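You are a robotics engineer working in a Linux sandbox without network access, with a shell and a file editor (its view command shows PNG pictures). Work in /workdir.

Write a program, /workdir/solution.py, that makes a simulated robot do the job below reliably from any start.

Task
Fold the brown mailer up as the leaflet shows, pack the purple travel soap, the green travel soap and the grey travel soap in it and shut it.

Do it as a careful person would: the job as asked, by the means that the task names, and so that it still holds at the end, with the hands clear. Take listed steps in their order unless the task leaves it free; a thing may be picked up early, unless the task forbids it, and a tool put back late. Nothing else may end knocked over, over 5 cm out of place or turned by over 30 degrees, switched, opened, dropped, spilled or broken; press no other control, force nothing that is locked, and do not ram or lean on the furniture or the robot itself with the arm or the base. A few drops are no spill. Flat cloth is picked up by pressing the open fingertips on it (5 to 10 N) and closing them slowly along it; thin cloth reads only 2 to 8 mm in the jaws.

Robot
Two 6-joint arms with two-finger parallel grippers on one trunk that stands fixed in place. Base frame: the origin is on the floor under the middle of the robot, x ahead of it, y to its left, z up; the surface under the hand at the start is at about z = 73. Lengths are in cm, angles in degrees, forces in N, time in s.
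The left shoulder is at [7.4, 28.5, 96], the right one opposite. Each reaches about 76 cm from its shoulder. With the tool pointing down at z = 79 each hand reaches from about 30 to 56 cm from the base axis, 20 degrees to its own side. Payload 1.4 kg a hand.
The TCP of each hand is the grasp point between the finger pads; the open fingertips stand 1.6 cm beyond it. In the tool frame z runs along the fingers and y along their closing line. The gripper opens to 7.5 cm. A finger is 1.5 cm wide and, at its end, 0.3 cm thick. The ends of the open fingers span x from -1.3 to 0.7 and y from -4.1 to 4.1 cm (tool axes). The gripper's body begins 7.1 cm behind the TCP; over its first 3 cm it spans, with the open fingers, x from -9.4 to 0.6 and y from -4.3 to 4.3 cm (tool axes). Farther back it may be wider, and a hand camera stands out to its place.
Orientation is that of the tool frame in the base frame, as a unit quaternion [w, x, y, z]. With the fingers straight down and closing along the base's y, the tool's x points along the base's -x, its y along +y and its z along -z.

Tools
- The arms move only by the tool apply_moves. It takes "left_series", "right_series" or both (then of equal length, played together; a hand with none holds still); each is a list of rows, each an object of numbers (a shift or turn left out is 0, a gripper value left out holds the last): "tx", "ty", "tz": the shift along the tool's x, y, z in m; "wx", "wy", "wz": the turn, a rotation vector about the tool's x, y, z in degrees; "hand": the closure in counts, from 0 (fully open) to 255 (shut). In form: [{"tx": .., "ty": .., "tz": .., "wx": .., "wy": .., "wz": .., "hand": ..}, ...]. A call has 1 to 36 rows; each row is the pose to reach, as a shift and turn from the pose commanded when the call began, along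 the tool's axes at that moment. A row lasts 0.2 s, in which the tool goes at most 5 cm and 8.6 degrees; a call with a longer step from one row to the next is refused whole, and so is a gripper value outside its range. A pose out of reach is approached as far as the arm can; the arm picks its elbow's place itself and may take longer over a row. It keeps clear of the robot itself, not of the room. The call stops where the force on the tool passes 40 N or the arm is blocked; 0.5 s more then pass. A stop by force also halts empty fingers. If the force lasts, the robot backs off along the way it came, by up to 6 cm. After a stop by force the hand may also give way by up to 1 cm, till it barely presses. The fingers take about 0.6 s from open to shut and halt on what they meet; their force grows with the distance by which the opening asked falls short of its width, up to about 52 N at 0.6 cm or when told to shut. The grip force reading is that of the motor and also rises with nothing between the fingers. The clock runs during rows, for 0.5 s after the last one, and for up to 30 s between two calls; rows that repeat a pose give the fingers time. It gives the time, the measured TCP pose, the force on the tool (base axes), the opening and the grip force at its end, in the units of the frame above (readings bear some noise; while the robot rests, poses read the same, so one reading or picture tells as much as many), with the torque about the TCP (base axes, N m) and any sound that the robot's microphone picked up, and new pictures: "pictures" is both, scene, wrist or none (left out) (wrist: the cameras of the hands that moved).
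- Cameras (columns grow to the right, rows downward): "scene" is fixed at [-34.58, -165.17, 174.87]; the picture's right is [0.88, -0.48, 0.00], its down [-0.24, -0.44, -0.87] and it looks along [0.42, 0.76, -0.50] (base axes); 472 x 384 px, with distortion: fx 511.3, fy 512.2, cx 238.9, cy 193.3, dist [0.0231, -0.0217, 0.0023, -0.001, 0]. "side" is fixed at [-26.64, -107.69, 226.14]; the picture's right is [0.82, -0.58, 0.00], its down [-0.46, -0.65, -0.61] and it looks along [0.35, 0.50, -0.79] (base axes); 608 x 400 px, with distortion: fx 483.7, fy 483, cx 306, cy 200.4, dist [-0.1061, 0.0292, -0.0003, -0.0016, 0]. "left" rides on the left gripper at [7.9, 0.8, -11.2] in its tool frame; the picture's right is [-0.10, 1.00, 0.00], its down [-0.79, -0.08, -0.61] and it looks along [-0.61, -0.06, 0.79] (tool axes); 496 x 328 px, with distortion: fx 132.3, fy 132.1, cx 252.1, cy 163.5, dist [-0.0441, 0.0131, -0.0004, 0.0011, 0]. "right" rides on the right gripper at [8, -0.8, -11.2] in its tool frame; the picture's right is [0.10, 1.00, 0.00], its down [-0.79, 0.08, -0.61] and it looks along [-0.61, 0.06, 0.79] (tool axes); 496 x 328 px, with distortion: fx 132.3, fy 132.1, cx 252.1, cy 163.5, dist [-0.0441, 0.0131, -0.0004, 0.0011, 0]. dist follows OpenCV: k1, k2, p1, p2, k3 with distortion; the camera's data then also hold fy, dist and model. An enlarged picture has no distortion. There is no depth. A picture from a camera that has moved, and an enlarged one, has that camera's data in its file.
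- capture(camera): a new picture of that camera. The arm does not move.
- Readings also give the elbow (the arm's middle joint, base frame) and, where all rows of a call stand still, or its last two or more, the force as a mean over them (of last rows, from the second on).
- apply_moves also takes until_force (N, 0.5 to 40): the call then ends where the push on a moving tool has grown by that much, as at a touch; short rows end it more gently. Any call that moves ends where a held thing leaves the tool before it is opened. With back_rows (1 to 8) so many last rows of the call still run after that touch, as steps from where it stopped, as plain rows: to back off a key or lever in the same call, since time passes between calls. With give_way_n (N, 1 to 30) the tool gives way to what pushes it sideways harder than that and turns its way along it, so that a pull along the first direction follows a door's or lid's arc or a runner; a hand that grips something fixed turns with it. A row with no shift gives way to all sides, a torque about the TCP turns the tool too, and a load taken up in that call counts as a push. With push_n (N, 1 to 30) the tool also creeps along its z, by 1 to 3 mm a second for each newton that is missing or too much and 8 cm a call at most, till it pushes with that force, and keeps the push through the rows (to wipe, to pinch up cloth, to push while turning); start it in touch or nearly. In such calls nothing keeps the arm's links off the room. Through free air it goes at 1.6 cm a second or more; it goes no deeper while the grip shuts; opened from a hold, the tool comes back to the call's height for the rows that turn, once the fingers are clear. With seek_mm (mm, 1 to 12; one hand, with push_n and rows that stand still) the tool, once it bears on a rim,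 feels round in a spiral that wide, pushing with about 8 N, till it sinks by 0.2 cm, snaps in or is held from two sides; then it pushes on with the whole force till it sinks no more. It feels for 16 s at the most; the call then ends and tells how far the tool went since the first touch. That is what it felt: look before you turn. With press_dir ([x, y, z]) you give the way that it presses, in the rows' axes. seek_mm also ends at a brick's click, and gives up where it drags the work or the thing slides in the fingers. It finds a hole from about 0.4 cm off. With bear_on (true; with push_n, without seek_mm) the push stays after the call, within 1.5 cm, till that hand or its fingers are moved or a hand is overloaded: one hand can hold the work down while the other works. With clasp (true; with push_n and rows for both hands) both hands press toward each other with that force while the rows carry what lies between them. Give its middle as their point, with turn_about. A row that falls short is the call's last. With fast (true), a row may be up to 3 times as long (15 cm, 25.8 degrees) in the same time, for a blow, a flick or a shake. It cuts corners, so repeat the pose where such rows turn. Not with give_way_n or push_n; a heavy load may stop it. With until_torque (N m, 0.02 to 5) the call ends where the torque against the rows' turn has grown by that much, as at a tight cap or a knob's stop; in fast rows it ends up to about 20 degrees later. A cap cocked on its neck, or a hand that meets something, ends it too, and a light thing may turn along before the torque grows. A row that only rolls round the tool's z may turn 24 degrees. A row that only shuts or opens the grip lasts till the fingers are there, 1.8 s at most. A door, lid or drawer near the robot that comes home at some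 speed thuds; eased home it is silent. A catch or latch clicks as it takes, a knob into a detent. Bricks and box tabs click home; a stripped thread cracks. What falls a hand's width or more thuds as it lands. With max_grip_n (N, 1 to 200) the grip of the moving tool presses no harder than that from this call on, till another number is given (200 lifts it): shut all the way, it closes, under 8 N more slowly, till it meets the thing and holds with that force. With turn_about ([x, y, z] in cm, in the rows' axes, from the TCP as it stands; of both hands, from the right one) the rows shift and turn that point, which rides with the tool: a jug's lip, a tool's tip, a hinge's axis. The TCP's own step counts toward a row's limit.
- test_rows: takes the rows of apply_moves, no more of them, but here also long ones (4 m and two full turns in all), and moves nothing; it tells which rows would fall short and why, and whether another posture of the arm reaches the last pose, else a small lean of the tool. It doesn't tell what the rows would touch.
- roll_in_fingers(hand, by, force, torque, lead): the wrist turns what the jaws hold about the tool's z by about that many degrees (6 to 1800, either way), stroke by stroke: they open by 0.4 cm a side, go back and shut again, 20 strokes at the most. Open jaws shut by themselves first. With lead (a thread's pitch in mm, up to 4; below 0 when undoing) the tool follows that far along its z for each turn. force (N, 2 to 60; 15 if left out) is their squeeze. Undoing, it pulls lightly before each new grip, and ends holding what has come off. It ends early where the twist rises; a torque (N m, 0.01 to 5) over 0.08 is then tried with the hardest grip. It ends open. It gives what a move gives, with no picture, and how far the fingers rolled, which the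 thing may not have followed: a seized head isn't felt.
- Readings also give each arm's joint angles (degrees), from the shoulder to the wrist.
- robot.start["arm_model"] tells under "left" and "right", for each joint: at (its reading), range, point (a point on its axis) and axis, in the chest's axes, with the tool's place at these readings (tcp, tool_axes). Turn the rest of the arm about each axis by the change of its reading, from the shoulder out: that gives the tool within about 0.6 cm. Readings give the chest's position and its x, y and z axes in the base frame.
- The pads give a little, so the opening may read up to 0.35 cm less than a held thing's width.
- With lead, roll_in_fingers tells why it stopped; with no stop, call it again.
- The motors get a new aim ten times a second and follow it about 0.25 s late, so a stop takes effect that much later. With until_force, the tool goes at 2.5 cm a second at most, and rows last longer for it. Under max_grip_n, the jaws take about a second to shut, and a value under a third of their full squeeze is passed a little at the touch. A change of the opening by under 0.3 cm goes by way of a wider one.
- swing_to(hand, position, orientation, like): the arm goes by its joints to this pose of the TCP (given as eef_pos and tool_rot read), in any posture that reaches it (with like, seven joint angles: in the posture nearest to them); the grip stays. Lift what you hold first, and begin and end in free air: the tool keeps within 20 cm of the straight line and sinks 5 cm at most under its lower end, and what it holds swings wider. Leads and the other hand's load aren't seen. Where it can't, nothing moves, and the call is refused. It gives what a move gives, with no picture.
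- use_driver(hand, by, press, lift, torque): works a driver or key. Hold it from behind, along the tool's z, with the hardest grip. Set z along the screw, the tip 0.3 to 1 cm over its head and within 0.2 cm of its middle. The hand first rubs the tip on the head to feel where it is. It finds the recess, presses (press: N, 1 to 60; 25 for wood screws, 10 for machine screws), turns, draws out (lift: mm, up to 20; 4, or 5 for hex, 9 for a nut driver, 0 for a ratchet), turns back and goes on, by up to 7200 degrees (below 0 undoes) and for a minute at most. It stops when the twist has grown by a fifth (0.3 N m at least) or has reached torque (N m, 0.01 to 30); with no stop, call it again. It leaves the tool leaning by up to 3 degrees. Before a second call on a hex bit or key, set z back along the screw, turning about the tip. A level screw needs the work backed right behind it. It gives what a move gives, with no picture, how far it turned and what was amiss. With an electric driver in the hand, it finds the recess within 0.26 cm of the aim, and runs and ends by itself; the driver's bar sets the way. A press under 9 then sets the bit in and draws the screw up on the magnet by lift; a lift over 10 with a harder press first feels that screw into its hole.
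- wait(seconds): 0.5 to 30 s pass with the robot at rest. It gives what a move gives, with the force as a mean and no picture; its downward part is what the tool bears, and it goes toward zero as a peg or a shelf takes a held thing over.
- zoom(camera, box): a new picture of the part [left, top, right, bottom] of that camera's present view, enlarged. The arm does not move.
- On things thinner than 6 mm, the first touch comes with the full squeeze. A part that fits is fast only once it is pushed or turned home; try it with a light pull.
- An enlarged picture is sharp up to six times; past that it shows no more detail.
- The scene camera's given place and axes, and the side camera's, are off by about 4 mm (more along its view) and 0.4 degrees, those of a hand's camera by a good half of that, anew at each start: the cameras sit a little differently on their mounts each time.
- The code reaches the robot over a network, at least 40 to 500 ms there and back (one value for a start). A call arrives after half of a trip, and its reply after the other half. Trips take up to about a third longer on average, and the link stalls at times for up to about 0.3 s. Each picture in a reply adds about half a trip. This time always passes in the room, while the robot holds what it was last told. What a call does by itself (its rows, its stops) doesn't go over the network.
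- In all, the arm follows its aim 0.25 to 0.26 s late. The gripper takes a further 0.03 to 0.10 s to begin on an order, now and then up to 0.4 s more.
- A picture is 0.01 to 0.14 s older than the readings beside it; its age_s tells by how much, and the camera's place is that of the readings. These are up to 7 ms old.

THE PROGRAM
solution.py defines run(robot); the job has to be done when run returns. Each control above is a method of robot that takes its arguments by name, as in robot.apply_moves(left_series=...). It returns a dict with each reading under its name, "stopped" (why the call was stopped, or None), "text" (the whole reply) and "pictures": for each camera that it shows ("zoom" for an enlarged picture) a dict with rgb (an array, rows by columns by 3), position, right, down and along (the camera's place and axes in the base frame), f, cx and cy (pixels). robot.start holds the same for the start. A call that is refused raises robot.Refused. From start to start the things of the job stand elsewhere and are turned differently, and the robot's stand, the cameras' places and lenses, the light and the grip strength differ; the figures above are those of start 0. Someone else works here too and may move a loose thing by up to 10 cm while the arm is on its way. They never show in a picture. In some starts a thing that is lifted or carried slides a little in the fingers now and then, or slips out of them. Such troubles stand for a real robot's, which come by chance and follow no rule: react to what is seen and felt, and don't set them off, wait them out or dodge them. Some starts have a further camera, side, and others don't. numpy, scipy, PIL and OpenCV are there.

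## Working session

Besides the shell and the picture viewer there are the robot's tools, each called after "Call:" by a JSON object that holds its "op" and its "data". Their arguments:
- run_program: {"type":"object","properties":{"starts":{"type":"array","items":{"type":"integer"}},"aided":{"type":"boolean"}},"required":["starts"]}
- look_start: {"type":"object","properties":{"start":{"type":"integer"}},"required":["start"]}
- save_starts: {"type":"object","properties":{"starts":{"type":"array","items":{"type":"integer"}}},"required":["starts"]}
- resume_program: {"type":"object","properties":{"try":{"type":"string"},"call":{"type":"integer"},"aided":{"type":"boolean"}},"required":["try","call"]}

Start 0 reads:
t: 0.0
left_eef_pos: [27.02, 2.52, 94.24]
left_tool_rot: [-0.002, 0.002, 1.0, 0.005]
left_ft_force: [-0.5, 0.4, 0.0]
left_wrist_torque: [-0.02, 0.02, 0.0]
left_gripper_width: 7.5
left_grip_force: 0.1
left_joint angles: [47.3, 23.6, 0.0, 84.6, 72.4, 90.3, 47.1]
left_elbow: [14.52, 20.78, 120.18]
right_eef_pos: [31.17, -24.1, 99.77]
right_tool_rot: [-0.001, -0.001, 1.0, 0.002]
right_ft_force: [-0.4, -0.6, 0.0]
right_wrist_torque: [0.02, 0.0, -0.01]
right_gripper_width: 7.5
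right_grip_force: 0.1
right_joint angles: [11.2, 6.5, 0.0, 93.7, 79.8, 89.7, 11.1]
right_elbow: [10.9, -29.01, 122.22]
chest position: [0.0, -0.02, 96.02]
chest axes: [[1.0, -0.0002, 0.0], [0.0002, 1.0, 0.0], [0.0, 0.0, 1.0]]
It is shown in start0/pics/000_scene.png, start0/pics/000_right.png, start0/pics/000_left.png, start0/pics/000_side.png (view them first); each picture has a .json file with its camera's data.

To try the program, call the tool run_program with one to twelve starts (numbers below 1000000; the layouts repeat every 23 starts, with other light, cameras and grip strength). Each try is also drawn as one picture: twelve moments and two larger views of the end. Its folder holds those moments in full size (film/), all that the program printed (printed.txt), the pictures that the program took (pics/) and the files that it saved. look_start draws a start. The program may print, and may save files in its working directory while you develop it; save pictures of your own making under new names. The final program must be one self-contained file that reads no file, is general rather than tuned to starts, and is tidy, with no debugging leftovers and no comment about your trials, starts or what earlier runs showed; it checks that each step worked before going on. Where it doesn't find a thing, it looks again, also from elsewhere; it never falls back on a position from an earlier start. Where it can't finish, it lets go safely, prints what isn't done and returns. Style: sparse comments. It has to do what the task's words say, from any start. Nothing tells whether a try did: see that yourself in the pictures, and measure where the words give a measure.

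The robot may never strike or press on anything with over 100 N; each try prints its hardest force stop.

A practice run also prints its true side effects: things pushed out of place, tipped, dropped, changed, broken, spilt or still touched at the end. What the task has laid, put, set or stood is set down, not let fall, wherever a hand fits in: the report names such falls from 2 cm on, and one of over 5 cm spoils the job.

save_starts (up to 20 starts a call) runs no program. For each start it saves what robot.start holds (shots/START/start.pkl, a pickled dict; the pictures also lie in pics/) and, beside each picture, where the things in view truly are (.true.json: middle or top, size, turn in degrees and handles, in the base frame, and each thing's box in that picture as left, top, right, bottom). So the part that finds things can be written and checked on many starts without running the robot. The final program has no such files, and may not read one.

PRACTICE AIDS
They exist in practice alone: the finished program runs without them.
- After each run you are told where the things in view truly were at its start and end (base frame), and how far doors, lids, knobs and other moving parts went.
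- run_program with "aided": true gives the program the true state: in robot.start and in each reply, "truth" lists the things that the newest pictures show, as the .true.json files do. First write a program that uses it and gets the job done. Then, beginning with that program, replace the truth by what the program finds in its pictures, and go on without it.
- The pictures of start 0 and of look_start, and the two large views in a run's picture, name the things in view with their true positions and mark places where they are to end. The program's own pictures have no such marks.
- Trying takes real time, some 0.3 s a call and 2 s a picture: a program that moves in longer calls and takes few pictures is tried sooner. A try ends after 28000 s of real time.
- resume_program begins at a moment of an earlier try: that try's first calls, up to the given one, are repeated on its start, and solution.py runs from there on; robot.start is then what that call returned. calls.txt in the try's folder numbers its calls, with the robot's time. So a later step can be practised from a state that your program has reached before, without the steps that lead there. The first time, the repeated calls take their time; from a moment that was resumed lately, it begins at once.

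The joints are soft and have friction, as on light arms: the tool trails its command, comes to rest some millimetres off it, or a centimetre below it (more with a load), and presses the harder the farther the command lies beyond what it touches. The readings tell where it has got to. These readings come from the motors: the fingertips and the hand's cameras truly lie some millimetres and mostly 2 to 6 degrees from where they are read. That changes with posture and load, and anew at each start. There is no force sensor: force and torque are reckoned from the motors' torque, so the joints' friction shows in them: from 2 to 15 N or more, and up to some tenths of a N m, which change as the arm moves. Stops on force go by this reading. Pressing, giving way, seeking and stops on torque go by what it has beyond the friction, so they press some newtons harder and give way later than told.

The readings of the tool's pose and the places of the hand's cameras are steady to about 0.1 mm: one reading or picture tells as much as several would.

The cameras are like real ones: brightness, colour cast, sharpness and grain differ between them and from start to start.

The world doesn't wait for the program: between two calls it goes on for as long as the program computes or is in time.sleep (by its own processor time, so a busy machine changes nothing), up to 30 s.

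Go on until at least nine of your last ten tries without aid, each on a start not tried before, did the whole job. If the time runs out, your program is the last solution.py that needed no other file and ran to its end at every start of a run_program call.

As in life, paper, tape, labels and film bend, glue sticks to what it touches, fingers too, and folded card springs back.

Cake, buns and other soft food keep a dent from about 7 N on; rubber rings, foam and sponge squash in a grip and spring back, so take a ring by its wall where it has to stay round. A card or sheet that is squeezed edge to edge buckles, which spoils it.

```bash
cd /workdir; ls -laR . | head -60; for f in start0/pics/*.json; do echo $f; cat $f; echo; done
```

```text
.:
total 16
drwxr-xr-x  4 agent agent 4096 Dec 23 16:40 .
drwxr-xr-x 22 root  root  4096 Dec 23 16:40 ..
drwxr-xr-x  2 agent agent 4096 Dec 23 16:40 pics
drwxr-xr-x  3 agent agent 4096 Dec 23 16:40 start0

./pics:
total 8
drwxr-xr-x 2 agent agent 4096 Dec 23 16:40 .
drwxr-xr-x 4 agent agent 4096 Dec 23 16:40 ..

./start0:
total 12
drwxr-xr-x 3 agent agent 4096 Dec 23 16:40 .
drwxr-xr-x 4 agent agent 4096 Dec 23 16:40 ..
drwxr-xr-x 2 agent agent 4096 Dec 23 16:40 pics

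./start0/pics:
total 1164
drwxr-xr-x 2 agent agent   4096 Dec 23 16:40 .
drwxr-xr-x 3 agent agent   4096 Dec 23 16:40 ..
-rw-r--r-- 1 agent agent    271 Jan  1  1970 000_left.json
-rw-r--r-- 1 agent agent 233200 Jan  1  1970 000_left.png
-rw-r--r-- 1 agent agent    276 Jan  1  1970 000_right.json
-rw-r--r-- 1 agent agent 247435 Jan  1  1970 000_right.png
-rw-r--r-- 1 agent agent    272 Jan  1  1970 000_scene.json
-rw-r--r-- 1 agent agent 295127 Jan  1  1970 000_scene.png
-rw-r--r-- 1 agent agent    277 Jan  1  1970 000_side.json
-rw-r--r-- 1 agent agent 382843 Jan  1  1970 000_side.png
start0/pics/000_left.json
{"position": [19.03, 3.32, 105.5], "right": [0.1012, 0.9949, 0.01], "down": [0.7891, -0.0864, 0.6082], "along": [0.6059, -0.0537, -0.7938], "f": 132.3, "cx": 252.1, "cy": 163.5, "fy": 132.1, "dist": [-0.0441, 0.0131, -0.0004, 0.0011, 0], "model": "radial", "age_s": 0.13}
start0/pics/000_right.json
{"position": [23.35, -24.88, 111.11], "right": [-0.0995, 0.9951, 0.0036], "down": [0.7876, 0.0766, 0.6115], "along": [0.6081, 0.0637, -0.7913], "f": 132.3, "cx": 252.1, "cy": 163.5, "fy": 132.1, "dist": [-0.0441, 0.0131, -0.0004, 0.0011, 0], "model": "radial", "age_s": 0.143}
start0/pics/000_scene.json
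{"position": [-34.58, -165.17, 174.87], "right": [0.8758, -0.4827, 0.0], "down": [-0.2413, -0.4379, -0.866], "along": [0.418, 0.7585, -0.5], "f": 511.3, "cx": 238.9, "cy": 193.3, "fy": 512.2, "dist": [0.0231, -0.0217, 0.0023, -0.001, 0], "model": "radial", "age_s": 0.107}
start0/pics/000_side.json
{"position": [-26.64, -107.69, 226.14], "right": [0.8168, -0.5769, 0.0], "down": [-0.4577, -0.648, -0.6088], "along": [0.3513, 0.4973, -0.7933], "f": 483.7, "cx": 306.0, "cy": 200.4, "fy": 483.0, "dist": [-0.1061, 0.0292, -0.0003, -0.0016, 0], "model": "radial", "age_s": 0.11}
```

View /workdir/start0/pics/000_scene.png

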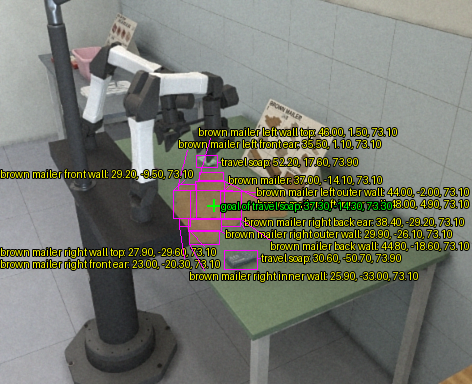

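View /workdir/start0/pics/000_side.png

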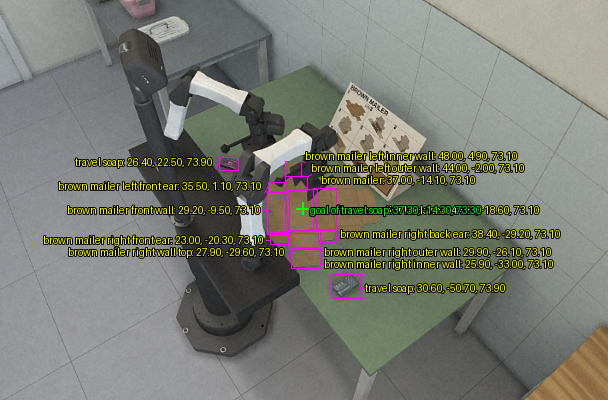

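View /workdir/start0/pics/000_left.png

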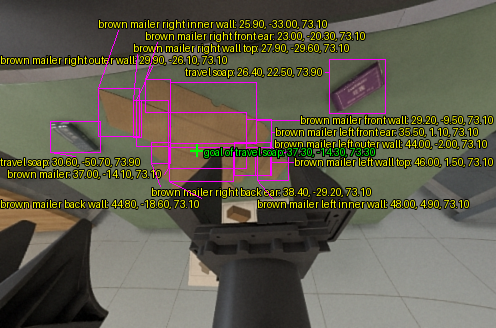

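View /workdir/start0/pics/000_right.png

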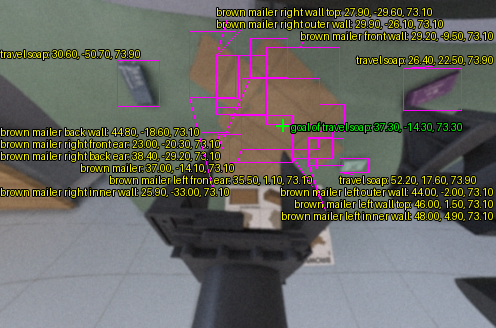

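Call:
{"op": "save_starts", "data": {"starts": [0,1,2,3,4,5,6,7,8,9,10,11,12,13,14,15,16,17,18,19]}}

```text
shots/0: start.pkl, pics/000_scene.true.json, pics/000_right.true.json, pics/000_left.true.json, pics/000_side.true.json
shots/1: start.pkl, pics/000_scene.true.json, pics/000_right.true.json, pics/000_left.true.json, pics/000_side.true.json
shots/2: start.pkl, pics/000_scene.true.json, pics/000_right.true.json, pics/000_left.true.json, pics/000_side.true.json
shots/3: start.pkl, pics/000_scene.true.json, pics/000_right.true.json, pics/000_left.true.json, pics/000_side.true.json
shots/4: start.pkl, pics/000_scene.true.json, pics/000_right.true.json, pics/000_left.true.json, pics/000_side.true.json
shots/5: start.pkl, pics/000_scene.true.json, pics/000_right.true.json, pics/000_left.true.json, pics/000_side.true.json
shots/6: start.pkl, pics/000_scene.true.json, pics/000_right.true.json, pics/000_left.true.json, pics/000_side.true.json
shots/7: start.pkl, pics/000_scene.true.json, pics/000_right.true.json, pics/000_left.true.json, pics/000_side.true.json
shots/8: start.pkl, pics/000_scene.true.json, pics/000_right.true.json, pics/000_left.true.json, pics/000_side.true.json
shots/9: start.pkl, pics/000_scene.true.json, pics/000_right.true.json, pics/000_left.true.json, pics/000_side.true.json
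shots/10: start.pkl, pics/000_scene.true.json, pics/000_right.true.json, pics/000_left.true.json, pics/000_side.true.json
shots/11: start.pkl, pics/000_scene.true.json, pics/000_right.true.json, pics/000_left.true.json, pics/000_side.true.json
shots/12: start.pkl, pics/000_scene.true.json, pics/000_right.true.json, pics/000_left.true.json
shots/13: start.pkl, pics/000_scene.true.json, pics/000_right.true.json, pics/000_left.true.json, pics/000_side.true.json
shots/14: start.pkl, pics/000_scene.true.json, pics/000_right.true.json, pics/000_left.true.json, pics/000_side.true.json
shots/15: start.pkl, pics/000_scene.true.json, pics/000_right.true.json, pics/000_left.true.json, pics/000_side.true.json
shots/16: start.pkl, pics/000_scene.true.json, pics/000_right.true.json, pics/000_left.true.json, pics/000_side.true.json
shots/17: start.pkl, pics/000_scene.true.json, pics/000_right.true.json, pics/000_left.true.json, pics/000_side.true.json
shots/18: start.pkl, pics/000_scene.true.json, pics/000_right.true.json, pics/000_left.true.json, pics/000_side.true.json
shots/19: start.pkl, pics/000_scene.true.json, pics/000_right.true.json, pics/000_left.true.json, pics/000_side.true.json
```

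```bash
cd /workdir; ls -R shots | head -40; nproc; free -g; python3 -c "import cv2, scipy, numpy; print(cv2.__version__, scipy.__version__, numpy.__version__)"; python3 --version; pip list 2>/dev/null
```

```text
shots:
0
1
10
11
12
13
14
15
16
17
18
19
2
3
4
5
6
7
8
9

shots/0:
pics
start.pkl

shots/0/pics:
000_left.json
000_left.png
000_left.true.json
000_right.json
000_right.png
000_right.true.json
000_scene.json
000_scene.png
000_scene.true.json
000_side.json
000_side.png
000_side.true.json

2
               total        used        free      shared  buff/cache   available
Mem:               3           0           3           0           0           3
Swap:              0           0           0
4.12.0 1.16.1 2.3.5
Python 3.13.15
```

```bash
cd /workdir; cat shots/0/pics/000_side.true.json; echo; python3 -c "
import pickle
d=pickle.load(open('shots/0/start.pkl','rb'))
for k,v in d.items():
    if k=='pictures':
        for c,p in v.items(): print(c,{a:(b if a!='rgb' else b.shape) for a,b in p.items()})
    else: print(k,v)
"
```

```text
{"time_s": 0.0, "things": [{"name": "brown mailer", "centre": [37.0, -14.1, 73.1], "size": [20.6, 10.8, 0.3], "yaw": -120.0, "tilt": 0, "foot_top_z": [73.0, 73.3], "box": [285, 189, 317, 233]}, {"name": "travel soap", "centre": [26.4, 22.5, 73.9], "size": [9.1, 5.0, 1.8], "yaw": 124.0, "tilt": 0, "foot_top_z": [73.0, 74.8], "box": [219, 157, 238, 170]}, {"name": "brown mailer inside", "top": [37.3, -14.3, 73.3], "size": [16.2, 8.1], "yaw": -120.0}, {"name": "travel soap", "centre": [52.2, 17.6, 73.9], "size": [9.1, 5.0, 1.8], "yaw": -81.0, "tilt": 0, "foot_top_z": [73.0, 74.8]}, {"name": "travel soap", "centre": [30.6, -50.7, 73.9], "size": [9.1, 5.0, 1.8], "yaw": 1.0, "tilt": 0, "foot_top_z": [73.0, 74.8], "box": [331, 274, 361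, 298]}, {"name": "brown mailer left front ear", "centre": [35.5, 1.1, 73.1], "handles": [[36.7, 2.5, 73.1]], "moves": "turns", "axis": [0.86, -0.5, 0.0], "pivot": [34.1, -0.8, 73.1], "now": -0.0, "shut_open": [90.0, 0.0], "box": [268, 182, 285, 192]}, {"name": "brown mailer front wall", "centre": [29.2, -9.5, 73.1], "moves": "turns", "axis": [0.5, 0.86, 0.0], "pivot": [32.3, -11.3, 73.1], "now": -0.0, "shut_open": [90.0, 0.0], "box": [267, 191, 289, 234]}, {"name": "brown mailer right outer wall", "centre": [29.9, -26.1, 73.1], "moves": "turns", "axis": [-0.86, 0.5, 0.0], "pivot": [31.8, -23.0, 73.1], "now": -0.0, "shut_open": [90.0, 0.0], "box": [288, 230, 320, 249]}, {"name": "brown mailer right wall top", "centre": [27.9, -29.6, 73.1], "moves": "turns", "axis": [-0.86, 0.5, 0.0], "pivot": [28.1, -29.3, 73.1], "now": 0.0, "shut_open": [90.0, 0.0], "box": [291, 247, 318, 251]}, {"name": "brown mailer left outer wall", "centre": [44.0, -2.0, 73.1], "moves": "turns", "axis": [0.86, -0.5, 0.0], "pivot": [42.2, -5.1, 73.1], "now": -0.0, "shut_open": [90.0, 0.0], "box": [285, 176, 307, 190]}, {"name": "brown mailer right front ear", "centre": [23.0, -20.3, 73.1], "handles": [[22.5, -22.0, 73.1]], "moves": "turns", "axis": [-0.86, 0.5, 0.0], "pivot": [24.0, -18.1, 73.1], "now": -0.0, "shut_open": [90.0, 0.0], "box": [270, 232, 289, 244]}, {"name": "brown mailer right back ear", "centre": [38.4, -29.2, 73.1], "handles": [[37.2, -30.6, 73.1]], "moves": "turns", "axis": [-0.86, 0.5, 0.0], "pivot": [39.8, -27.3, 73.1], "now": 0.0, "shut_open": [90.0, 0.0], "box": [318, 229, 336, 242]}, {"name": "brown mailer right inner wall", "centre": [25.9, -33.0, 73.1], "handles": [[24.5, -35.4, 73.1]], "moves": "turns", "axis": [-0.86, 0.5, 0.0], "pivot": [27.7, -29.9, 73.1], "now": 0.0, "shut_open":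 [90.0, 0.0], "box": [291, 248, 320, 268]}, {"name": "brown mailer left wall top", "centre": [46.0, 1.5, 73.1], "moves": "turns", "axis": [0.86, -0.5, 0.0], "pivot": [45.8, 1.2, 73.1], "now": 0.0, "shut_open": [90.0, 0.0]}, {"name": "brown mailer left inner wall", "centre": [48.0, 4.9, 73.1], "handles": [[49.4, 7.3, 73.1]], "moves": "turns", "axis": [0.86, -0.5, 0.0], "pivot": [46.2, 1.8, 73.1], "now": 0.0, "shut_open": [90.0, 0.0], "box": [285, 161, 301, 176]}, {"name": "brown mailer back wall", "centre": [44.8, -18.6, 73.1], "moves": "turns", "axis": [-0.5, -0.86, 0.0], "pivot": [41.6, -16.8, 73.1], "now": -0.0, "shut_open": [90.0, 0.0], "box": [313, 188, 336, 230]}]}
stopped None
text t: 0.0
left_eef_pos: [27.02, 2.52, 94.24]
left_tool_rot: [-0.002, 0.002, 1.0, 0.005]
left_ft_force: [-0.5, 0.4, 0.0]
left_wrist_torque: [-0.02, 0.02, 0.0]
left_gripper_width: 7.5
left_grip_force: 0.1
left_joint angles: [47.3, 23.6, 0.0, 84.6, 72.4, 90.3, 47.1]
left_elbow: [14.52, 20.78, 120.18]
right_eef_pos: [31.17, -24.1, 99.77]
right_tool_rot: [-0.001, -0.001, 1.0, 0.002]
right_ft_force: [-0.4, -0.6, 0.0]
right_wrist_torque: [0.02, 0.0, -0.01]
right_gripper_width: 7.5
right_grip_force: 0.1
right_joint angles: [11.2, 6.5, 0.0, 93.7, 79.8, 89.7, 11.1]
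right_elbow: [10.9, -29.01, 122.22]
chest position: [0.0, -0.02, 96.02]
chest axes: [[1.0, -0.0002, 0.0], [0.0002, 1.0, 0.0], [0.0, 0.0, 1.0]]
t 0.0
left_eef_pos [27.02, 2.52, 94.24]
left_tool_rot [-0.002, 0.002, 1.0, 0.005]
left_ft_force [-0.5, 0.4, 0.0]
left_wrist_torque [-0.02, 0.02, 0.0]
left_gripper_width 7.5
left_grip_force 0.1
left_joint angles [47.3, 23.6, 0.0, 84.6, 72.4, 90.3, 47.1]
left_elbow [14.52, 20.78, 120.18]
right_eef_pos [31.17, -24.1, 99.77]
right_tool_rot [-0.001, -0.001, 1.0, 0.002]
right_ft_force [-0.4, -0.6, 0.0]
right_wrist_torque [0.02, 0.0, -0.01]
right_gripper_width 7.5
right_grip_force 0.1
right_joint angles [11.2, 6.5, 0.0, 93.7, 79.8, 89.7, 11.1]
right_elbow [10.9, -29.01, 122.22]
chest position [0.0, -0.02, 96.02]
chest axes [[1.0, -0.0002, 0.0], [0.0002, 1.0, 0.0], [0.0, 0.0, 1.0]]
scene {'position': array([ -34.58, -165.17,  174.87]), 'right': array([ 0.8758, -0.4827,  0.    ]), 'down': array([-0.2413, -0.4379, -0.866 ]), 'along': array([ 0.418 ,  0.7585, -0.5   ]), 'f': 511.3, 'cx': 238.9, 'cy': 193.3, 'fy': 512.2, 'dist': array([ 0.0231, -0.0217,  0.0023, -0.001 ,  0.    ]), 'model': 'radial', 'age_s': 0.107, 'rgb': (384, 472, 3)}
right {'position': array([ 23.35, -24.88, 111.11]), 'right': array([-0.0995,  0.9951,  0.0036]), 'down': array([0.7876, 0.0766, 0.6115]), 'along': array([ 0.6081,  0.0637, -0.7913]), 'f': 132.3, 'cx': 252.1, 'cy': 163.5, 'fy': 132.1, 'dist': array([-0.0441,  0.0131, -0.0004,  0.0011,  0.    ]), 'model': 'radial', 'age_s': 0.143, 'rgb': (328, 496, 3)}
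left {'position': array([ 19.03,   3.32, 105.5 ]), 'right': array([0.1012, 0.9949, 0.01  ]), 'down': array([ 0.7891, -0.0864,  0.6082]), 'along': array([ 0.6059, -0.0537, -0.7938]), 'f': 132.3, 'cx': 252.1, 'cy': 163.5, 'fy': 132.1, 'dist': array([-0.0441,  0.0131, -0.0004,  0.0011,  0.    ]), 'model': 'radial', 'age_s': 0.13, 'rgb': (328, 496, 3)}
side {'position': array([ -26.64, -107.69,  226.14]), 'right': array([ 0.8168, -0.5769,  0.    ]), 'down': array([-0.4577, -0.648 , -0.6088]), 'along': array([ 0.3513,  0.4973, -0.7933]), 'f': 483.7, 'cx': 306.0, 'cy': 200.4, 'fy': 483.0, 'dist': array([-0.1061,  0.0292, -0.0003, -0.0016,  0.    ]), 'model': 'radial', 'age_s': 0.11, 'rgb': (400, 608, 3)}
arm_model {'left': {'at': [47.34, 23.57, 0.0, 84.65, 72.42, 90.26, 47.11], 'range': [[-148.0, 173.0], [-88.0, 118.0], [0.0, 0.0], [2.0, 175.0], [-88.0, 88.0], [2.0, 178.0], [-118.0, 118.0]], 'point': [[6.0, 30.0, -4.09], [7.35, 28.53, 0.0], [7.35, 28.53, 0.0], [14.51, 20.77, 24.2], [31.55, 2.27, 22.24], [34.17, -0.57, 14.8], [31.48, 2.37, 11.31]], 'axis': [[0.0, 0.0, -1.0], [0.7354, 0.6776, 0.0], [0.0, 0.0, 0.0], [0.7354, 0.6776, 0.0], [0.7354, 0.6776, 0.0], [0.6776, -0.7354, -0.0111], [0.0042, -0.0112, 0.9999]], 'slides': [False, False, False, False, False, False, False], 'tcp': [27.02, 2.54, -1.77], 'tool_axes': [[-1.0, 0.004, 0.0043], [0.004, 0.9999, 0.0112], [-0.0042, 0.0112, -0.9999]]}, 'right': {'at': [11.21, 6.53, 0.0, 93.65, 79.85, 89.74, 11.11], 'range': [[-148.0, 173.0], [-88.0, 118.0], [0.0, 0.0], [2.0, 175.0], [-88.0, 88.0], [2.0, 178.0], [-118.0, 118.0]], 'point': [[6.0, -30.0, -4.09], [7.96, -29.61, 0.0], [7.96, -29.61, 0.0], [10.91, -29.03, 26.23], [35.6, -24.13, 27.8], [39.47, -23.37, 20.4], [35.59, -24.12, 16.87]], 'axis': [[0.0, 0.0, 1.0], [-0.1944, 0.9809, 0.0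], [0.0, 0.0, 0.0], [-0.1944, 0.9809, 0.0], [-0.1944, 0.9809, 0.0], [-0.9809, -0.1944, 0.0006], [-0.0015, 0.0043, -1.0]], 'slides': [False, False, False, False, False, False, False], 'tcp': [31.17, -24.07, 3.78], 'tool_axes': [[-1.0, -0.0018, 0.0014], [-0.0018, 1.0, 0.0043], [-0.0015, 0.0043, -1.0]]}}
```

View /workdir/shots/0/pics/000_side.png

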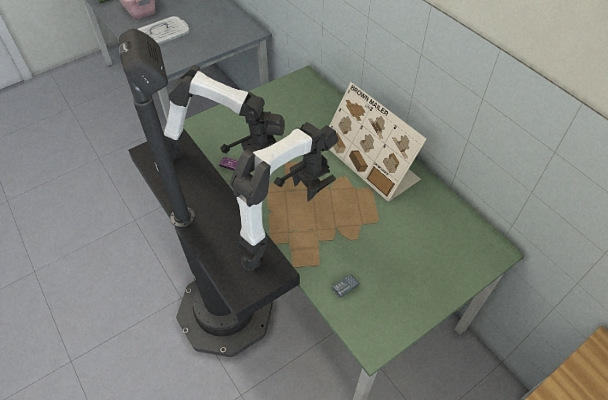

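Call:
{"op": "save_starts", "data": {"starts": [20,21,22,23,24,25,26,27,28,29,30,31,32,33,34,35,36,37,38,39]}}

```text
shots/20: start.pkl, pics/000_scene.true.json, pics/000_right.true.json, pics/000_left.true.json, pics/000_side.true.json
shots/21: start.pkl, pics/000_scene.true.json, pics/000_right.true.json, pics/000_left.true.json, pics/000_side.true.json
shots/22: start.pkl, pics/000_scene.true.json, pics/000_right.true.json, pics/000_left.true.json, pics/000_side.true.json
shots/23: start.pkl, pics/000_scene.true.json, pics/000_right.true.json, pics/000_left.true.json, pics/000_side.true.json
shots/24: start.pkl, pics/000_scene.true.json, pics/000_right.true.json, pics/000_left.true.json, pics/000_side.true.json
shots/25: start.pkl, pics/000_scene.true.json, pics/000_right.true.json, pics/000_left.true.json, pics/000_side.true.json
shots/26: start.pkl, pics/000_scene.true.json, pics/000_right.true.json, pics/000_left.true.json, pics/000_side.true.json
shots/27: start.pkl, pics/000_scene.true.json, pics/000_right.true.json, pics/000_left.true.json, pics/000_side.true.json
shots/28: start.pkl, pics/000_scene.true.json, pics/000_right.true.json, pics/000_left.true.json, pics/000_side.true.json
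shots/29: start.pkl, pics/000_scene.true.json, pics/000_right.true.json, pics/000_left.true.json
shots/30: start.pkl, pics/000_scene.true.json, pics/000_right.true.json, pics/000_left.true.json, pics/000_side.true.json
shots/31: start.pkl, pics/000_scene.true.json, pics/000_right.true.json, pics/000_left.true.json, pics/000_side.true.json
shots/32: start.pkl, pics/000_scene.true.json, pics/000_right.true.json, pics/000_left.true.json, pics/000_side.true.json
shots/33: start.pkl, pics/000_scene.true.json, pics/000_right.true.json, pics/000_left.true.json, pics/000_side.true.json
shots/34: start.pkl, pics/000_scene.true.json, pics/000_right.true.json, pics/000_left.true.json, pics/000_side.true.json
shots/35: start.pkl, pics/000_scene.true.json, pics/000_right.true.json, pics/000_left.true.json, pics/000_side.true.json
shots/36: start.pkl, pics/000_scene.true.json, pics/000_right.true.json, pics/000_left.true.json, pics/000_side.true.json
shots/37: start.pkl, pics/000_scene.true.json, pics/000_right.true.json, pics/000_left.true.json, pics/000_side.true.json
shots/38: start.pkl, pics/000_scene.true.json, pics/000_right.true.json, pics/000_left.true.json, pics/000_side.true.json
shots/39: start.pkl, pics/000_scene.true.json, pics/000_right.true.json, pics/000_left.true.json, pics/000_side.true.json
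```

```bash
cd /workdir; cat > tab.py <<'E'
import json,glob,pickle
for s in range(40):
    th={}
    soaps=set()
    for f in glob.glob(f'shots/{s}/pics/*.true.json'):
        for t in json.load(open(f))['things']:
            if t['name']=='travel soap': soaps.add((tuple(t['centre']),tuple(t['size']),t['yaw']))
            else: th[t['name']]=t
    m=th['brown mailer']
    d=pickle.load(open(f'shots/{s}/start.pkl','rb'))
    print(s,m['centre'],m['size'],m['yaw'],th.get('brown mailer inside',{}).get('size'),[k for k in th if not k.startswith('brown mailer')],len(th), d['left_eef_pos'],d['right_eef_pos'],d['chest position'])
    print('    ',sorted(soaps))
E
python3 tab.py
cat > solution.py <<'E'
from PIL import Image
def run(robot):
    r=robot.zoom(camera='side',box=[325,78,431,204])
    r=robot.zoom(camera='side',box=[340,80,400,140])
    r=robot.zoom(camera='side',box=[360,110,430,170])
    r=robot.zoom(camera='side',box=[325,110,385,170])
    r=robot.zoom(camera='side',box=[350,140,415,204])
    r=robot.zoom(camera='side',box=[255,155,390,275])
    r=robot.zoom(camera='scene',box=[250,90,360,210])
    print(r['text'])
    print({k:(v if k!='rgb' else v.shape) for k,v in r['pictures']['zoom'].items()})
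    print(dir(robot))
E
```

```text
0 [37.0, -14.1, 73.1] [20.6, 10.8, 0.3] -120.0 [16.2, 8.1] [] 13 [27.02, 2.52, 94.24] [31.17, -24.1, 99.77] [0.0, -0.02, 96.02]
     [((26.4, 22.5, 73.9), (9.1, 5.0, 1.8), 124.0), ((30.6, -50.7, 73.9), (9.1, 5.0, 1.8), 1.0), ((52.2, 17.6, 73.9), (9.1, 5.0, 1.8), -81.0)]
1 [44.7, -7.1, 73.1] [20.6, 10.8, 0.3] -124.0 [16.2, 8.1] [] 13 [26.19, 7.53, 98.11] [28.54, -17.32, 99.8] [0.0, 0.0, 96.0]
     [((32.0, -52.4, 73.9), (9.1, 5.0, 1.8), 110.0), ((36.5, 32.5, 73.9), (9.1, 5.0, 1.8), -165.0), ((38.0, 18.4, 73.9), (9.1, 5.0, 1.8), 53.0)]
2 [44.7, -3.4, 73.1] [20.6, 10.8, 0.3] -68.0 [16.2, 8.1] [] 7 [24.98, 47.85, 100.28] [27.25, -44.6, 99.39] [-0.0, -0.01, 96.02]
     [((43.9, 37.7, 73.9), (9.1, 5.0, 1.8), 100.0), ((44.5, -38.7, 73.9), (9.1, 5.0, 1.8), -51.0), ((62.9, 32.3, 73.9), (9.1, 5.0, 1.8), -14.0)]
3 [47.1, -7.4, 73.1] [20.6, 10.8, 0.3] -113.0 [16.2, 8.1] [] 13 [36.7, 14.37, 94.27] [31.19, -11.75, 98.74] [-0.0, 0.01, 96.0]
     [((41.1, 27.5, 73.9), (9.1, 5.0, 1.8), -109.0), ((47.1, -32.7, 73.9), (9.1, 5.0, 1.8), 88.0), ((62.4, 40.4, 73.9), (9.1, 5.0, 1.8), -146.0)]
4 [42.1, 16.4, 73.1] [20.6, 10.8, 0.3] -100.0 [16.2, 8.1] [] 13 [36.77, 39.72, 94.12] [27.14, -1.82, 94.11] [-0.0, -0.02, 96.0]
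     [((38.0, 44.9, 73.9), (9.1, 5.0, 1.8), -6.0), ((48.3, -30.1, 73.9), (9.1, 5.0, 1.8), -9.0), ((58.0, 42.5, 73.9), (9.1, 5.0, 1.8), 116.0)]
5 [42.7, -13.4, 73.1] [20.6, 10.8, 0.3] -103.0 [16.2, 8.1] [] 13 [26.94, 3.51, 98.85] [37.85, -24.46, 94.15] [-0.01, -0.01, 95.99]
     [((33.2, 17.8, 73.9), (9.1, 5.0, 1.8), 83.0), ((48.0, 31.2, 73.9), (9.1, 5.0, 1.8), 173.0), ((48.5, -58.7, 73.9), (9.1, 5.0, 1.8), 58.0)]
6 [31.8, -6.9, 73.1] [20.6, 10.8, 0.3] -60.0 [16.2, 8.1] [] 13 [25.87, 8.55, 101.45] [29.29, -16.11, 101.81] [0.01, 0.01, 96.0]
     [((32.2, -39.4, 73.9), (9.1, 5.0, 1.8), -110.0), ((32.8, 30.8, 73.9), (9.1, 5.0, 1.8), -119.0), ((57.7, 23.6, 73.9), (9.1, 5.0, 1.8), 84.0)]
7 [36.1, 13.6, 73.1] [20.6, 10.8, 0.3] -116.0 [16.2, 8.1] [] 13 [28.78, 27.3, 102.39] [27.24, -0.78, 94.26] [-0.0, -0.01, 96.01]
     [((38.6, 44.9, 73.9), (9.1, 5.0, 1.8), 48.0), ((41.9, -21.0, 73.9), (9.1, 5.0, 1.8), -179.0), ((60.2, 44.7, 73.9), (9.1, 5.0, 1.8), -12.0)]
8 [39.2, 22.5, 73.1] [20.6, 10.8, 0.3] 149.0 [16.2, 8.1] [] 13 [25.55, 29.99, 102.03] [27.26, 1.69, 94.15] [0.01, 0.01, 96.01]
     [((34.0, 54.7, 73.9), (9.1, 5.0, 1.8), 35.0), ((52.6, -21.4, 73.9), (9.1, 5.0, 1.8), -73.0), ((61.8, 48.5, 73.9), (9.1, 5.0, 1.8), 179.0)]
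9 [40.8, -7.6, 73.1] [20.6, 10.8, 0.3] -79.0 [16.2, 8.1] [] 13 [31.12, 12.29, 97.28] [35.77, -16.44, 94.13] [-0.02, -0.01, 96.01]
     [((38.2, -40.2, 73.9), (9.1, 5.0, 1.8), -176.0), ((39.0, 35.2, 73.9), (9.1, 5.0, 1.8), 40.0), ((69.3, 23.9, 73.9), (9.1, 5.0, 1.8), 89.0)]
10 [42.0, 1.1, 73.1] [20.6, 10.8, 0.3] -69.0 [16.2, 8.1] [] 13 [30.71, 24.85, 100.17] [32.24, -7.99, 94.15] [0.0, -0.01, 96.0]
     [((35.5, 47.1, 73.9), (9.1, 5.0, 1.8), 136.0), ((58.5, 30.3, 73.9), (9.1, 5.0, 1.8), -112.0), ((62.6, -20.3, 73.9), (9.1, 5.0, 1.8), 94.0)]
11 [36.6, -4.9, 73.1] [20.6, 10.8, 0.3] -99.0 [16.2, 8.1] [] 13 [30.7, 13.3, 98.92] [30.64, -13.25, 100.01] [0.0, 0.01, 96.01]
     [((27.0, 36.7, 73.9), (9.1, 5.0, 1.8), -132.0), ((40.0, -33.5, 73.9), (9.1, 5.0, 1.8), -127.0), ((49.3, 22.5, 73.9), (9.1, 5.0, 1.8), -133.0)]
12 [31.4, -3.3, 73.1] [20.6, 10.8, 0.3] -85.0 [16.2, 8.1] [] 13 [34.37, 19.63, 94.17] [25.35, -10.14, 101.25] [0.03, 0.01, 95.99]
     [((31.0, -41.8, 73.9), (9.1, 5.0, 1.8), 31.0), ((35.5, 29.4, 73.9), (9.1, 5.0, 1.8), -77.0), ((56.3, 36.0, 73.9), (9.1, 5.0, 1.8), -108.0)]
13 [43.6, -9.1, 73.1] [20.6, 10.8, 0.3] -125.0 [16.2, 8.1] [] 13 [36.94, 21.32, 94.14] [33.25, -51.68, 94.11] [-0.01, 0.01, 96.0]
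     [((32.0, -37.5, 73.9), (9.1, 5.0, 1.8), -107.0), ((34.0, 43.9, 73.9), (9.1, 5.0, 1.8), 54.0), ((55.8, 27.7, 73.9), (9.1, 5.0, 1.8), 133.0)]
14 [46.9, -2.9, 73.1] [20.6, 10.8, 0.3] -85.0 [16.2, 8.1] [] 13 [36.57, 14.84, 94.24] [31.79, -9.92, 96.84] [-0.0, 0.01, 96.0]
     [((42.4, 25.9, 73.9), (9.1, 5.0, 1.8), 11.0), ((49.8, -45.8, 73.9), (9.1, 5.0, 1.8), -98.0), ((54.5, 37.3, 73.9), (9.1, 5.0, 1.8), 102.0)]
15 [46.5, 14.8, 73.1] [20.6, 10.8, 0.3] -125.0 [16.2, 8.1] [] 13 [29.72, 26.16, 98.16] [27.17, -1.54, 94.26] [-0.01, -0.0, 96.01]
     [((34.0, 35.4, 73.9), (9.1, 5.0, 1.8), 109.0), ((52.8, 43.6, 73.9), (9.1, 5.0, 1.8), 165.0), ((57.6, -22.9, 73.9), (9.1, 5.0, 1.8), -29.0)]
16 [28.3, -3.9, 73.1] [20.6, 10.8, 0.3] -77.0 [16.2, 8.1] [] 13 [25.62, 9.23, 101.42] [30.5, -13.34, 98.56] [0.01, 0.0, 96.0]
     [((34.3, -48.4, 73.9), (9.1, 5.0, 1.8), -105.0), ((41.2, 24.3, 73.9), (9.1, 5.0, 1.8), -98.0), ((50.9, 33.5, 73.9), (9.1, 5.0, 1.8), -101.0)]
17 [47.9, 0.3, 73.1] [20.6, 10.8, 0.3] -143.0 [16.2, 8.1] [] 13 [36.09, 21.79, 94.19] [25.76, -8.81, 99.77] [0.0, -0.01, 96.0]
     [((31.3, -34.9, 73.9), (9.1, 5.0, 1.8), -179.0), ((33.1, 22.8, 73.9), (9.1, 5.0, 1.8), 75.0), ((54.8, 52.7, 73.9), (9.1, 5.0, 1.8), 72.0)]
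18 [50.0, 2.0, 73.1] [20.6, 10.8, 0.3] 107.0 [16.2, 8.1] [] 13 [28.78, 56.75, 94.23] [26.45, -6.48, 97.34] [-0.0, 0.01, 96.01]
     [((45.3, 42.8, 73.9), (9.1, 5.0, 1.8), 87.0), ((53.9, -37.7, 73.9), (9.1, 5.0, 1.8), 40.0), ((60.7, 40.2, 73.9), (9.1, 5.0, 1.8), -22.0)]
19 [51.5, -10.0, 73.1] [20.6, 10.8, 0.3] 60.0 [16.2, 8.1] [] 13 [36.51, 15.14, 94.17] [28.7, -17.06, 98.59] [-0.01, -0.01, 96.01]
     [((43.5, 33.2, 73.9), (9.1, 5.0, 1.8), 54.0), ((44.1, -59.2, 73.9), (9.1, 5.0, 1.8), -77.0), ((70.5, 32.4, 73.9), (9.1, 5.0, 1.8), 46.0)]
20 [37.1, 8.3, 73.1] [20.6, 10.8, 0.3] -112.0 [16.2, 8.1] [] 13 [35.28, 36.5, 94.06] [27.31, -2.38, 98.86] [-0.01, 0.0, 95.99]
     [((33.3, 41.9, 73.9), (9.1, 5.0, 1.8), -38.0), ((40.3, -29.1, 73.9), (9.1, 5.0, 1.8), 109.0), ((54.0, 49.4, 73.9), (9.1, 5.0, 1.8), 132.0)]
21 [51.0, -18.3, 73.1] [20.6, 10.8, 0.3] 60.0 [16.2, 8.1] [] 13 [32.52, 7.33, 94.34] [31.84, -23.28, 98.76] [-0.01, 0.0, 95.99]
     [((30.8, 16.0, 73.9), (9.1, 5.0, 1.8), 2.0), ((32.6, -41.5, 73.9), (9.1, 5.0, 1.8), 131.0), ((43.7, 22.2, 73.9), (9.1, 5.0, 1.8), 20.0)]
22 [34.9, -7.8, 73.1] [20.6, 10.8, 0.3] -154.0 [16.2, 8.1] [] 13 [25.45, 10.04, 101.32] [29.98, -14.73, 98.49] [0.01, 0.02, 95.99]
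     [((29.1, -41.1, 73.9), (9.1, 5.0, 1.8), 120.0), ((32.5, 23.6, 73.9), (9.1, 5.0, 1.8), -159.0), ((54.9, 36.5, 73.9), (9.1, 5.0, 1.8), 106.0)]
23 [37.0, -14.1, 73.1] [20.6, 10.8, 0.3] -120.0 [16.2, 8.1] [] 13 [32.15, 8.63, 94.15] [33.28, -21.07, 99.37] [0.0, 0.01, 96.01]
     [((26.4, 22.5, 73.9), (9.1, 5.0, 1.8), 124.0), ((30.6, -50.7, 73.9), (9.1, 5.0, 1.8), 1.0), ((52.2, 17.6, 73.9), (9.1, 5.0, 1.8), -81.0)]
24 [44.7, -7.1, 73.1] [20.6, 10.8, 0.3] -124.0 [16.2, 8.1] [] 13 [36.39, 14.7, 94.25] [35.23, -23.89, 98.34] [-0.01, 0.0, 96.02]
     [((32.0, -52.4, 73.9), (9.1, 5.0, 1.8), 110.0), ((36.4, 32.5, 73.9), (9.1, 5.0, 1.8), -165.0), ((38.0, 18.4, 73.9), (9.1, 5.0, 1.8), 53.0)]
25 [44.7, -3.4, 73.1] [20.6, 10.8, 0.3] -68.0 [16.2, 8.1] [] 13 [29.1, 16.29, 98.67] [31.41, -11.04, 97.23] [0.01, -0.0, 95.99]
     [((43.9, 37.7, 73.9), (9.1, 5.0, 1.8), 100.0), ((44.5, -38.7, 73.9), (9.1, 5.0, 1.8), -51.0), ((62.9, 32.3, 73.9), (9.1, 5.0, 1.8), -14.0)]
26 [47.1, -7.4, 73.1] [20.6, 10.8, 0.3] -113.0 [16.2, 8.1] [] 13 [35.23, 18.04, 94.27] [30.23, -14.19, 97.23] [-0.01, -0.02, 96.0]
     [((41.1, 27.5, 73.9), (9.1, 5.0, 1.8), -109.0), ((47.1, -32.7, 73.9), (9.1, 5.0, 1.8), 88.0), ((62.4, 40.4, 73.9), (9.1, 5.0, 1.8), -146.0)]
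27 [42.1, 16.4, 73.1] [20.6, 10.8, 0.3] -100.0 [16.2, 8.1] [] 13 [27.65, 28.23, 94.06] [27.21, 0.29, 94.13] [-0.02, -0.02, 96.01]
     [((38.0, 44.9, 73.9), (9.1, 5.0, 1.8), -6.0), ((48.3, -30.1, 73.9), (9.1, 5.0, 1.8), -9.0), ((58.0, 42.5, 73.9), (9.1, 5.0, 1.8), 116.0)]
28 [42.7, -13.4, 73.1] [20.6, 10.8, 0.3] -103.0 [16.2, 8.1] [] 13 [32.15, 8.03, 94.21] [28.31, -17.68, 100.06] [0.01, -0.0, 96.02]
     [((33.2, 17.8, 73.9), (9.1, 5.0, 1.8), 83.0), ((48.0, 31.2, 73.9), (9.1, 5.0, 1.8), 173.0), ((48.5, -58.7, 73.9), (9.1, 5.0, 1.8), 58.0)]
29 [31.8, -6.9, 73.1] [20.6, 10.8, 0.3] -60.0 [16.2, 8.1] [] 13 [30.14, 14.64, 99.62] [35.56, -17.26, 94.14] [-0.02, -0.01, 95.99]
     [((32.2, -39.4, 73.9), (9.1, 5.0, 1.8), -110.0), ((32.8, 30.8, 73.9), (9.1, 5.0, 1.8), -119.0), ((57.7, 23.6, 73.9), (9.1, 5.0, 1.8), 84.0)]
30 [36.1, 13.6, 73.1] [20.6, 10.8, 0.3] -116.0 [16.2, 8.1] [] 13 [28.52, 32.26, 101.01] [27.12, -2.24, 94.3] [-0.01, 0.01, 96.01]
     [((38.6, 44.9, 73.9), (9.1, 5.0, 1.8), 48.0), ((41.9, -21.0, 73.9), (9.1, 5.0, 1.8), -179.0), ((60.2, 44.7, 73.9), (9.1, 5.0, 1.8), -12.0)]
31 [39.2, 22.5, 73.1] [20.6, 10.8, 0.3] 149.0 [16.2, 8.1] [] 13 [29.65, 30.98, 97.17] [27.24, 0.95, 94.21] [-0.01, 0.02, 96.01]
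     [((34.0, 54.7, 73.9), (9.1, 5.0, 1.8), 35.0), ((52.6, -21.4, 73.9), (9.1, 5.0, 1.8), -73.0), ((61.8, 48.5, 73.9), (9.1, 5.0, 1.8), 179.0)]
32 [40.8, -7.6, 73.1] [20.6, 10.8, 0.3] -79.0 [16.2, 8.1] [] 13 [36.46, 15.29, 94.13] [35.25, -17.57, 94.16] [0.0, -0.0, 96.0]
     [((38.2, -40.2, 73.9), (9.1, 5.0, 1.8), -176.0), ((39.0, 35.2, 73.9), (9.1, 5.0, 1.8), 40.0), ((69.3, 23.9, 73.9), (9.1, 5.0, 1.8), 89.0)]
33 [42.0, 1.1, 73.1] [20.6, 10.8, 0.3] -69.0 [16.2, 8.1] [] 13 [34.27, 26.09, 94.09] [26.31, -6.69, 96.56] [0.01, -0.0, 95.99]
     [((35.5, 47.1, 73.9), (9.1, 5.0, 1.8), 136.0), ((58.5, 30.3, 73.9), (9.1, 5.0, 1.8), -112.0), ((62.6, -20.3, 73.9), (9.1, 5.0, 1.8), 94.0)]
34 [36.6, -4.9, 73.1] [20.6, 10.8, 0.3] -99.0 [16.2, 8.1] [] 13 [29.96, 14.93, 97.65] [30.12, -14.39, 101.68] [0.0, -0.0, 95.99]
     [((27.0, 36.7, 73.9), (9.1, 5.0, 1.8), -132.0), ((40.0, -33.5, 73.9), (9.1, 5.0, 1.8), -127.0), ((49.3, 22.5, 73.9), (9.1, 5.0, 1.8), -133.0)]
35 [31.4, -3.3, 73.1] [20.6, 10.8, 0.3] -85.0 [16.2, 8.1] [] 13 [29.11, 16.64, 101.21] [30.64, -13.34, 98.34] [0.01, 0.01, 96.01]
     [((31.0, -41.8, 73.9), (9.1, 5.0, 1.8), 31.0), ((35.5, 29.4, 73.9), (9.1, 5.0, 1.8), -77.0), ((56.3, 36.0, 73.9), (9.1, 5.0, 1.8), -108.0)]
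36 [43.6, -9.1, 73.1] [20.6, 10.8, 0.3] -125.0 [16.2, 8.1] [] 13 [35.78, 16.91, 94.15] [30.59, -13.2, 100.17] [0.01, -0.02, 96.0]
     [((32.0, -37.5, 73.9), (9.1, 5.0, 1.8), -107.0), ((34.0, 43.9, 73.9), (9.1, 5.0, 1.8), 54.0), ((55.8, 27.7, 73.9), (9.1, 5.0, 1.8), 133.0)]
37 [46.9, -2.9, 73.1] [20.6, 10.8, 0.3] -85.0 [16.2, 8.1] [] 13 [30.35, 14.0, 99.98] [30.93, -12.64, 100.64] [0.01, 0.01, 95.99]
     [((42.4, 25.9, 73.9), (9.1, 5.0, 1.8), 11.0), ((49.8, -45.8, 73.9), (9.1, 5.0, 1.8), -98.0), ((54.5, 37.3, 73.9), (9.1, 5.0, 1.8), 102.0)]
38 [46.5, 14.8, 73.1] [20.6, 10.8, 0.3] -125.0 [16.2, 8.1] [] 13 [31.1, 33.52, 97.44] [27.31, -1.85, 94.18] [-0.0, 0.0, 96.01]
     [((34.0, 35.4, 73.9), (9.1, 5.0, 1.8), 109.0), ((52.8, 43.6, 73.9), (9.1, 5.0, 1.8), 165.0), ((57.6, -22.9, 73.9), (9.1, 5.0, 1.8), -29.0)]
39 [28.3, -3.9, 73.1] [20.6, 10.8, 0.3] -77.0 [16.2, 8.1] [] 13 [31.52, 10.86, 97.63] [31.19, -11.57, 94.22] [-0.0, 0.0, 96.0]
     [((34.3, -48.4, 73.9), (9.1, 5.0, 1.8), -105.0), ((41.2, 24.3, 73.9), (9.1, 5.0, 1.8), -98.0), ((50.9, 33.5, 73.9), (9.1, 5.0, 1.8), -101.0)]
```

Call:
{"op": "run_program", "data": {"starts": [0]}}

```text
start 0: the program ran to its end; ended at 2 s after 7 calls; force stops 0; side effects: none; picture: runs/003_start0/film.png
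truly, at the start (base frame, cm): brown mailer middle [37.0, -14.1, 73.1], turned -120.0 degrees; travel soap middle [26.4, 22.5, 73.9], turned 124.0 degrees; brown mailer inside top [37.3, -14.3, 73.3], turned -120.0 degrees; travel soap middle [52.2, 17.6, 73.9], turned -81.0 degrees; travel soap middle [30.6, -50.7, 73.9], turned 1.0 degrees; brown mailer left front ear middle [35.5, 1.1, 73.1], turned to -0.0 degrees (shut 90.0, open 0.0); brown mailer front wall middle [29.2, -9.5, 73.1], turned to -0.0 degrees (shut 90.0, open 0.0); brown mailer right outer wall middle [29.9, -26.1, 73.1], turned to -0.0 degrees (shut 90.0, open 0.0); brown mailer right wall top middle [27.9, -29.6, 73.1], turned to 0.0 degrees (shut 90.0, open 0.0); brown mailer left outer wall middle [44.0, -2.0, 73.1], turned to -0.0 degrees (shut 90.0, open 0.0); brown mailer right front ear middle [23.0, -20.3, 73.1], turned to -0.0 degrees (shut 90.0, open 0.0); brown mailer right back ear middle [38.4, -29.2, 73.1], turned to 0.0 degrees (shut 90.0, open 0.0); brown mailer right inner wall middle [25.9, -33.0, 73.1], turned to 0.0 degrees (shut 90.0, open 0.0); brown mailer left wall top middle [46.0, 1.5, 73.1], turned to 0.0 degrees (shut 90.0, open 0.0); brown mailer left inner wall middle [48.0, 4.9, 73.1], turned to 0.0 degrees (shut 90.0, open 0.0); brown mailer back wall middle [44.8, -18.6, 73.1], turned to -0.0 degrees (shut 90.0, open 0.0)
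truly, at the end (base frame, cm): brown mailer middle [37.0, -14.1, 73.1], turned -120.0 degrees; travel soap middle [26.4, 22.5, 73.9], turned 124.0 degrees; brown mailer inside top [37.3, -14.3, 73.3], turned -120.0 degrees; travel soap middle [52.2, 17.6, 73.9], turned -81.0 degrees; travel soap middle [30.6, -50.7, 73.9], turned 1.0 degrees; brown mailer left front ear middle [35.5, 1.1, 73.1], turned to -0.0 degrees (shut 90.0, open 0.0); brown mailer front wall middle [29.2, -9.5, 73.1], turned to -0.0 degrees (shut 90.0, open 0.0); brown mailer right outer wall middle [29.9, -26.1, 73.1], turned to -0.0 degrees (shut 90.0, open 0.0); brown mailer right wall top middle [27.9, -29.6, 73.1], turned to 0.0 degrees (shut 90.0, open 0.0); brown mailer left outer wall middle [44.0, -2.0, 73.1], turned to -0.0 degrees (shut 90.0, open 0.0); brown mailer right front ear middle [23.0, -20.3, 73.1], turned to -0.0 degrees (shut 90.0, open 0.0); brown mailer right back ear middle [38.4, -29.2, 73.1], turned to 0.0 degrees (shut 90.0, open 0.0); brown mailer right inner wall middle [25.9, -33.0, 73.1], turned to 0.0 degrees (shut 90.0, open 0.0); brown mailer left wall top middle [46.0, 1.5, 73.1], turned to 0.0 degrees (shut 90.0, open 0.0); brown mailer left inner wall middle [48.0, 4.9, 73.1], turned to 0.0 degrees (shut 90.0, open 0.0); brown mailer back wall middle [44.8, -18.6, 73.1], turned to -0.0 degrees (shut 90.0, open 0.0)
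truly, parts that move: brown mailer left front ear turns from 90 (shut) to 0 (open) degrees: -0 at the start, -0 to -0 on the way, -0 at the end; brown mailer front wall turns from 90 (shut) to 0 (open) degrees: -0 at the start, -0 to -0 on the way, -0 at the end; brown mailer right outer wall turns from 90 (shut) to 0 (open) degrees: -0 at the start, -0 to -0 on the way, -0 at the end; brown mailer right wall top turns from 90 (shut) to 0 (open) degrees: 0 at the start, 0 to 0 on the way, 0 at the end; brown mailer left outer wall turns from 90 (shut) to 0 (open) degrees: -0 at the start, -0 to -0 on the way, -0 at the end; brown mailer right front ear turns from 90 (shut) to 0 (open) degrees: -0 at the start, -0 to -0 on the way, -0 at the end; brown mailer right back ear turns from 90 (shut) to 0 (open) degrees: 0 at the start, 0 to 0 on the way, 0 at the end; brown mailer right inner wall turns from 90 (shut) to 0 (open) degrees: 0 at the start, 0 to 0 on the way, 0 at the end
3.19 times; it has an f, cx and cy of its own
{'position': array([ -34.58, -165.17,  174.87]), 'right': array([ 0.8758, -0.4827,  0.    ]), 'down': array([-0.2413, -0.4379, -0.866 ]), 'along': array([ 0.418 ,  0.7585, -0.5   ]), 'f': 1632.9, 'cx': 24.9, 'cy': 329.3, 'age_s': 0.137, 'rgb': (383, 472, 3)}
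['Refused', '__class__', '__delattr__', '__dict__', '__dir__', '__doc__', '__eq__', '__firstlineno__', '__format__', '__ge__', '__getattr__', '__getattribute__', '__getstate__', '__gt__', '__hash__', '__init__', '__init_subclass__', '__le__', '__lt__', '__module__', '__ne__', '__new__', '__reduce__', '__reduce_ex__', '__repr__', '__setattr__', '__sizeof__', '__static_attributes__', '__str__', '__subclasshook__', '__weakref__', '_answer', '_n', 'start']
```

```bash
cd /workdir; ls -R runs/003_start0; cat runs/003_start0/calls.txt; cat runs/003_start0/printed.txt | head
```

```text
runs/003_start0:
calls.txt
film
film.png
pics
printed.txt
solution.py

runs/003_start0/film:
00_0s.png
01_0s.png
02_0s.png
03_0s.png
04_0s.png
05_0s.png
06_2s.png
07_2s.png
08_2s.png
09_2s.png
10_2s.png
11_2s.png

runs/003_start0/pics:
000_left.json
000_left.png
000_right.json
000_right.png
000_scene.json
000_scene.png
000_side.json
000_side.png
001_zoom.json
001_zoom.png
002_zoom.json
002_zoom.png
003_zoom.json
003_zoom.png
004_zoom.json
004_zoom.png
005_zoom.json
005_zoom.png
006_zoom.json
006_zoom.png
007_zoom.json
007_zoom.png
1 0.1 s zoom
2 0.3 s zoom
3 0.6 s zoom
4 0.8 s zoom
5 1.1 s zoom
6 1.3 s zoom
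7 1.6 s zoom
3.19 times; it has an f, cx and cy of its own
{'position': array([ -34.58, -165.17,  174.87]), 'right': array([ 0.8758, -0.4827,  0.    ]), 'down': array([-0.2413, -0.4379, -0.866 ]), 'along': array([ 0.418 ,  0.7585, -0.5   ]), 'f': 1632.9, 'cx': 24.9, 'cy': 329.3, 'age_s': 0.137, 'rgb': (383, 472, 3)}
['Refused', '__class__', '__delattr__', '__dict__', '__dir__', '__doc__', '__eq__', '__firstlineno__', '__format__', '__ge__', '__getattr__', '__getattribute__', '__getstate__', '__gt__', '__hash__', '__init__', '__init_subclass__', '__le__', '__lt__', '__module__', '__ne__', '__new__', '__reduce__', '__reduce_ex__', '__repr__', '__setattr__', '__sizeof__', '__static_attributes__', '__str__', '__subclasshook__', '__weakref__', '_answer', '_n', 'start']
```

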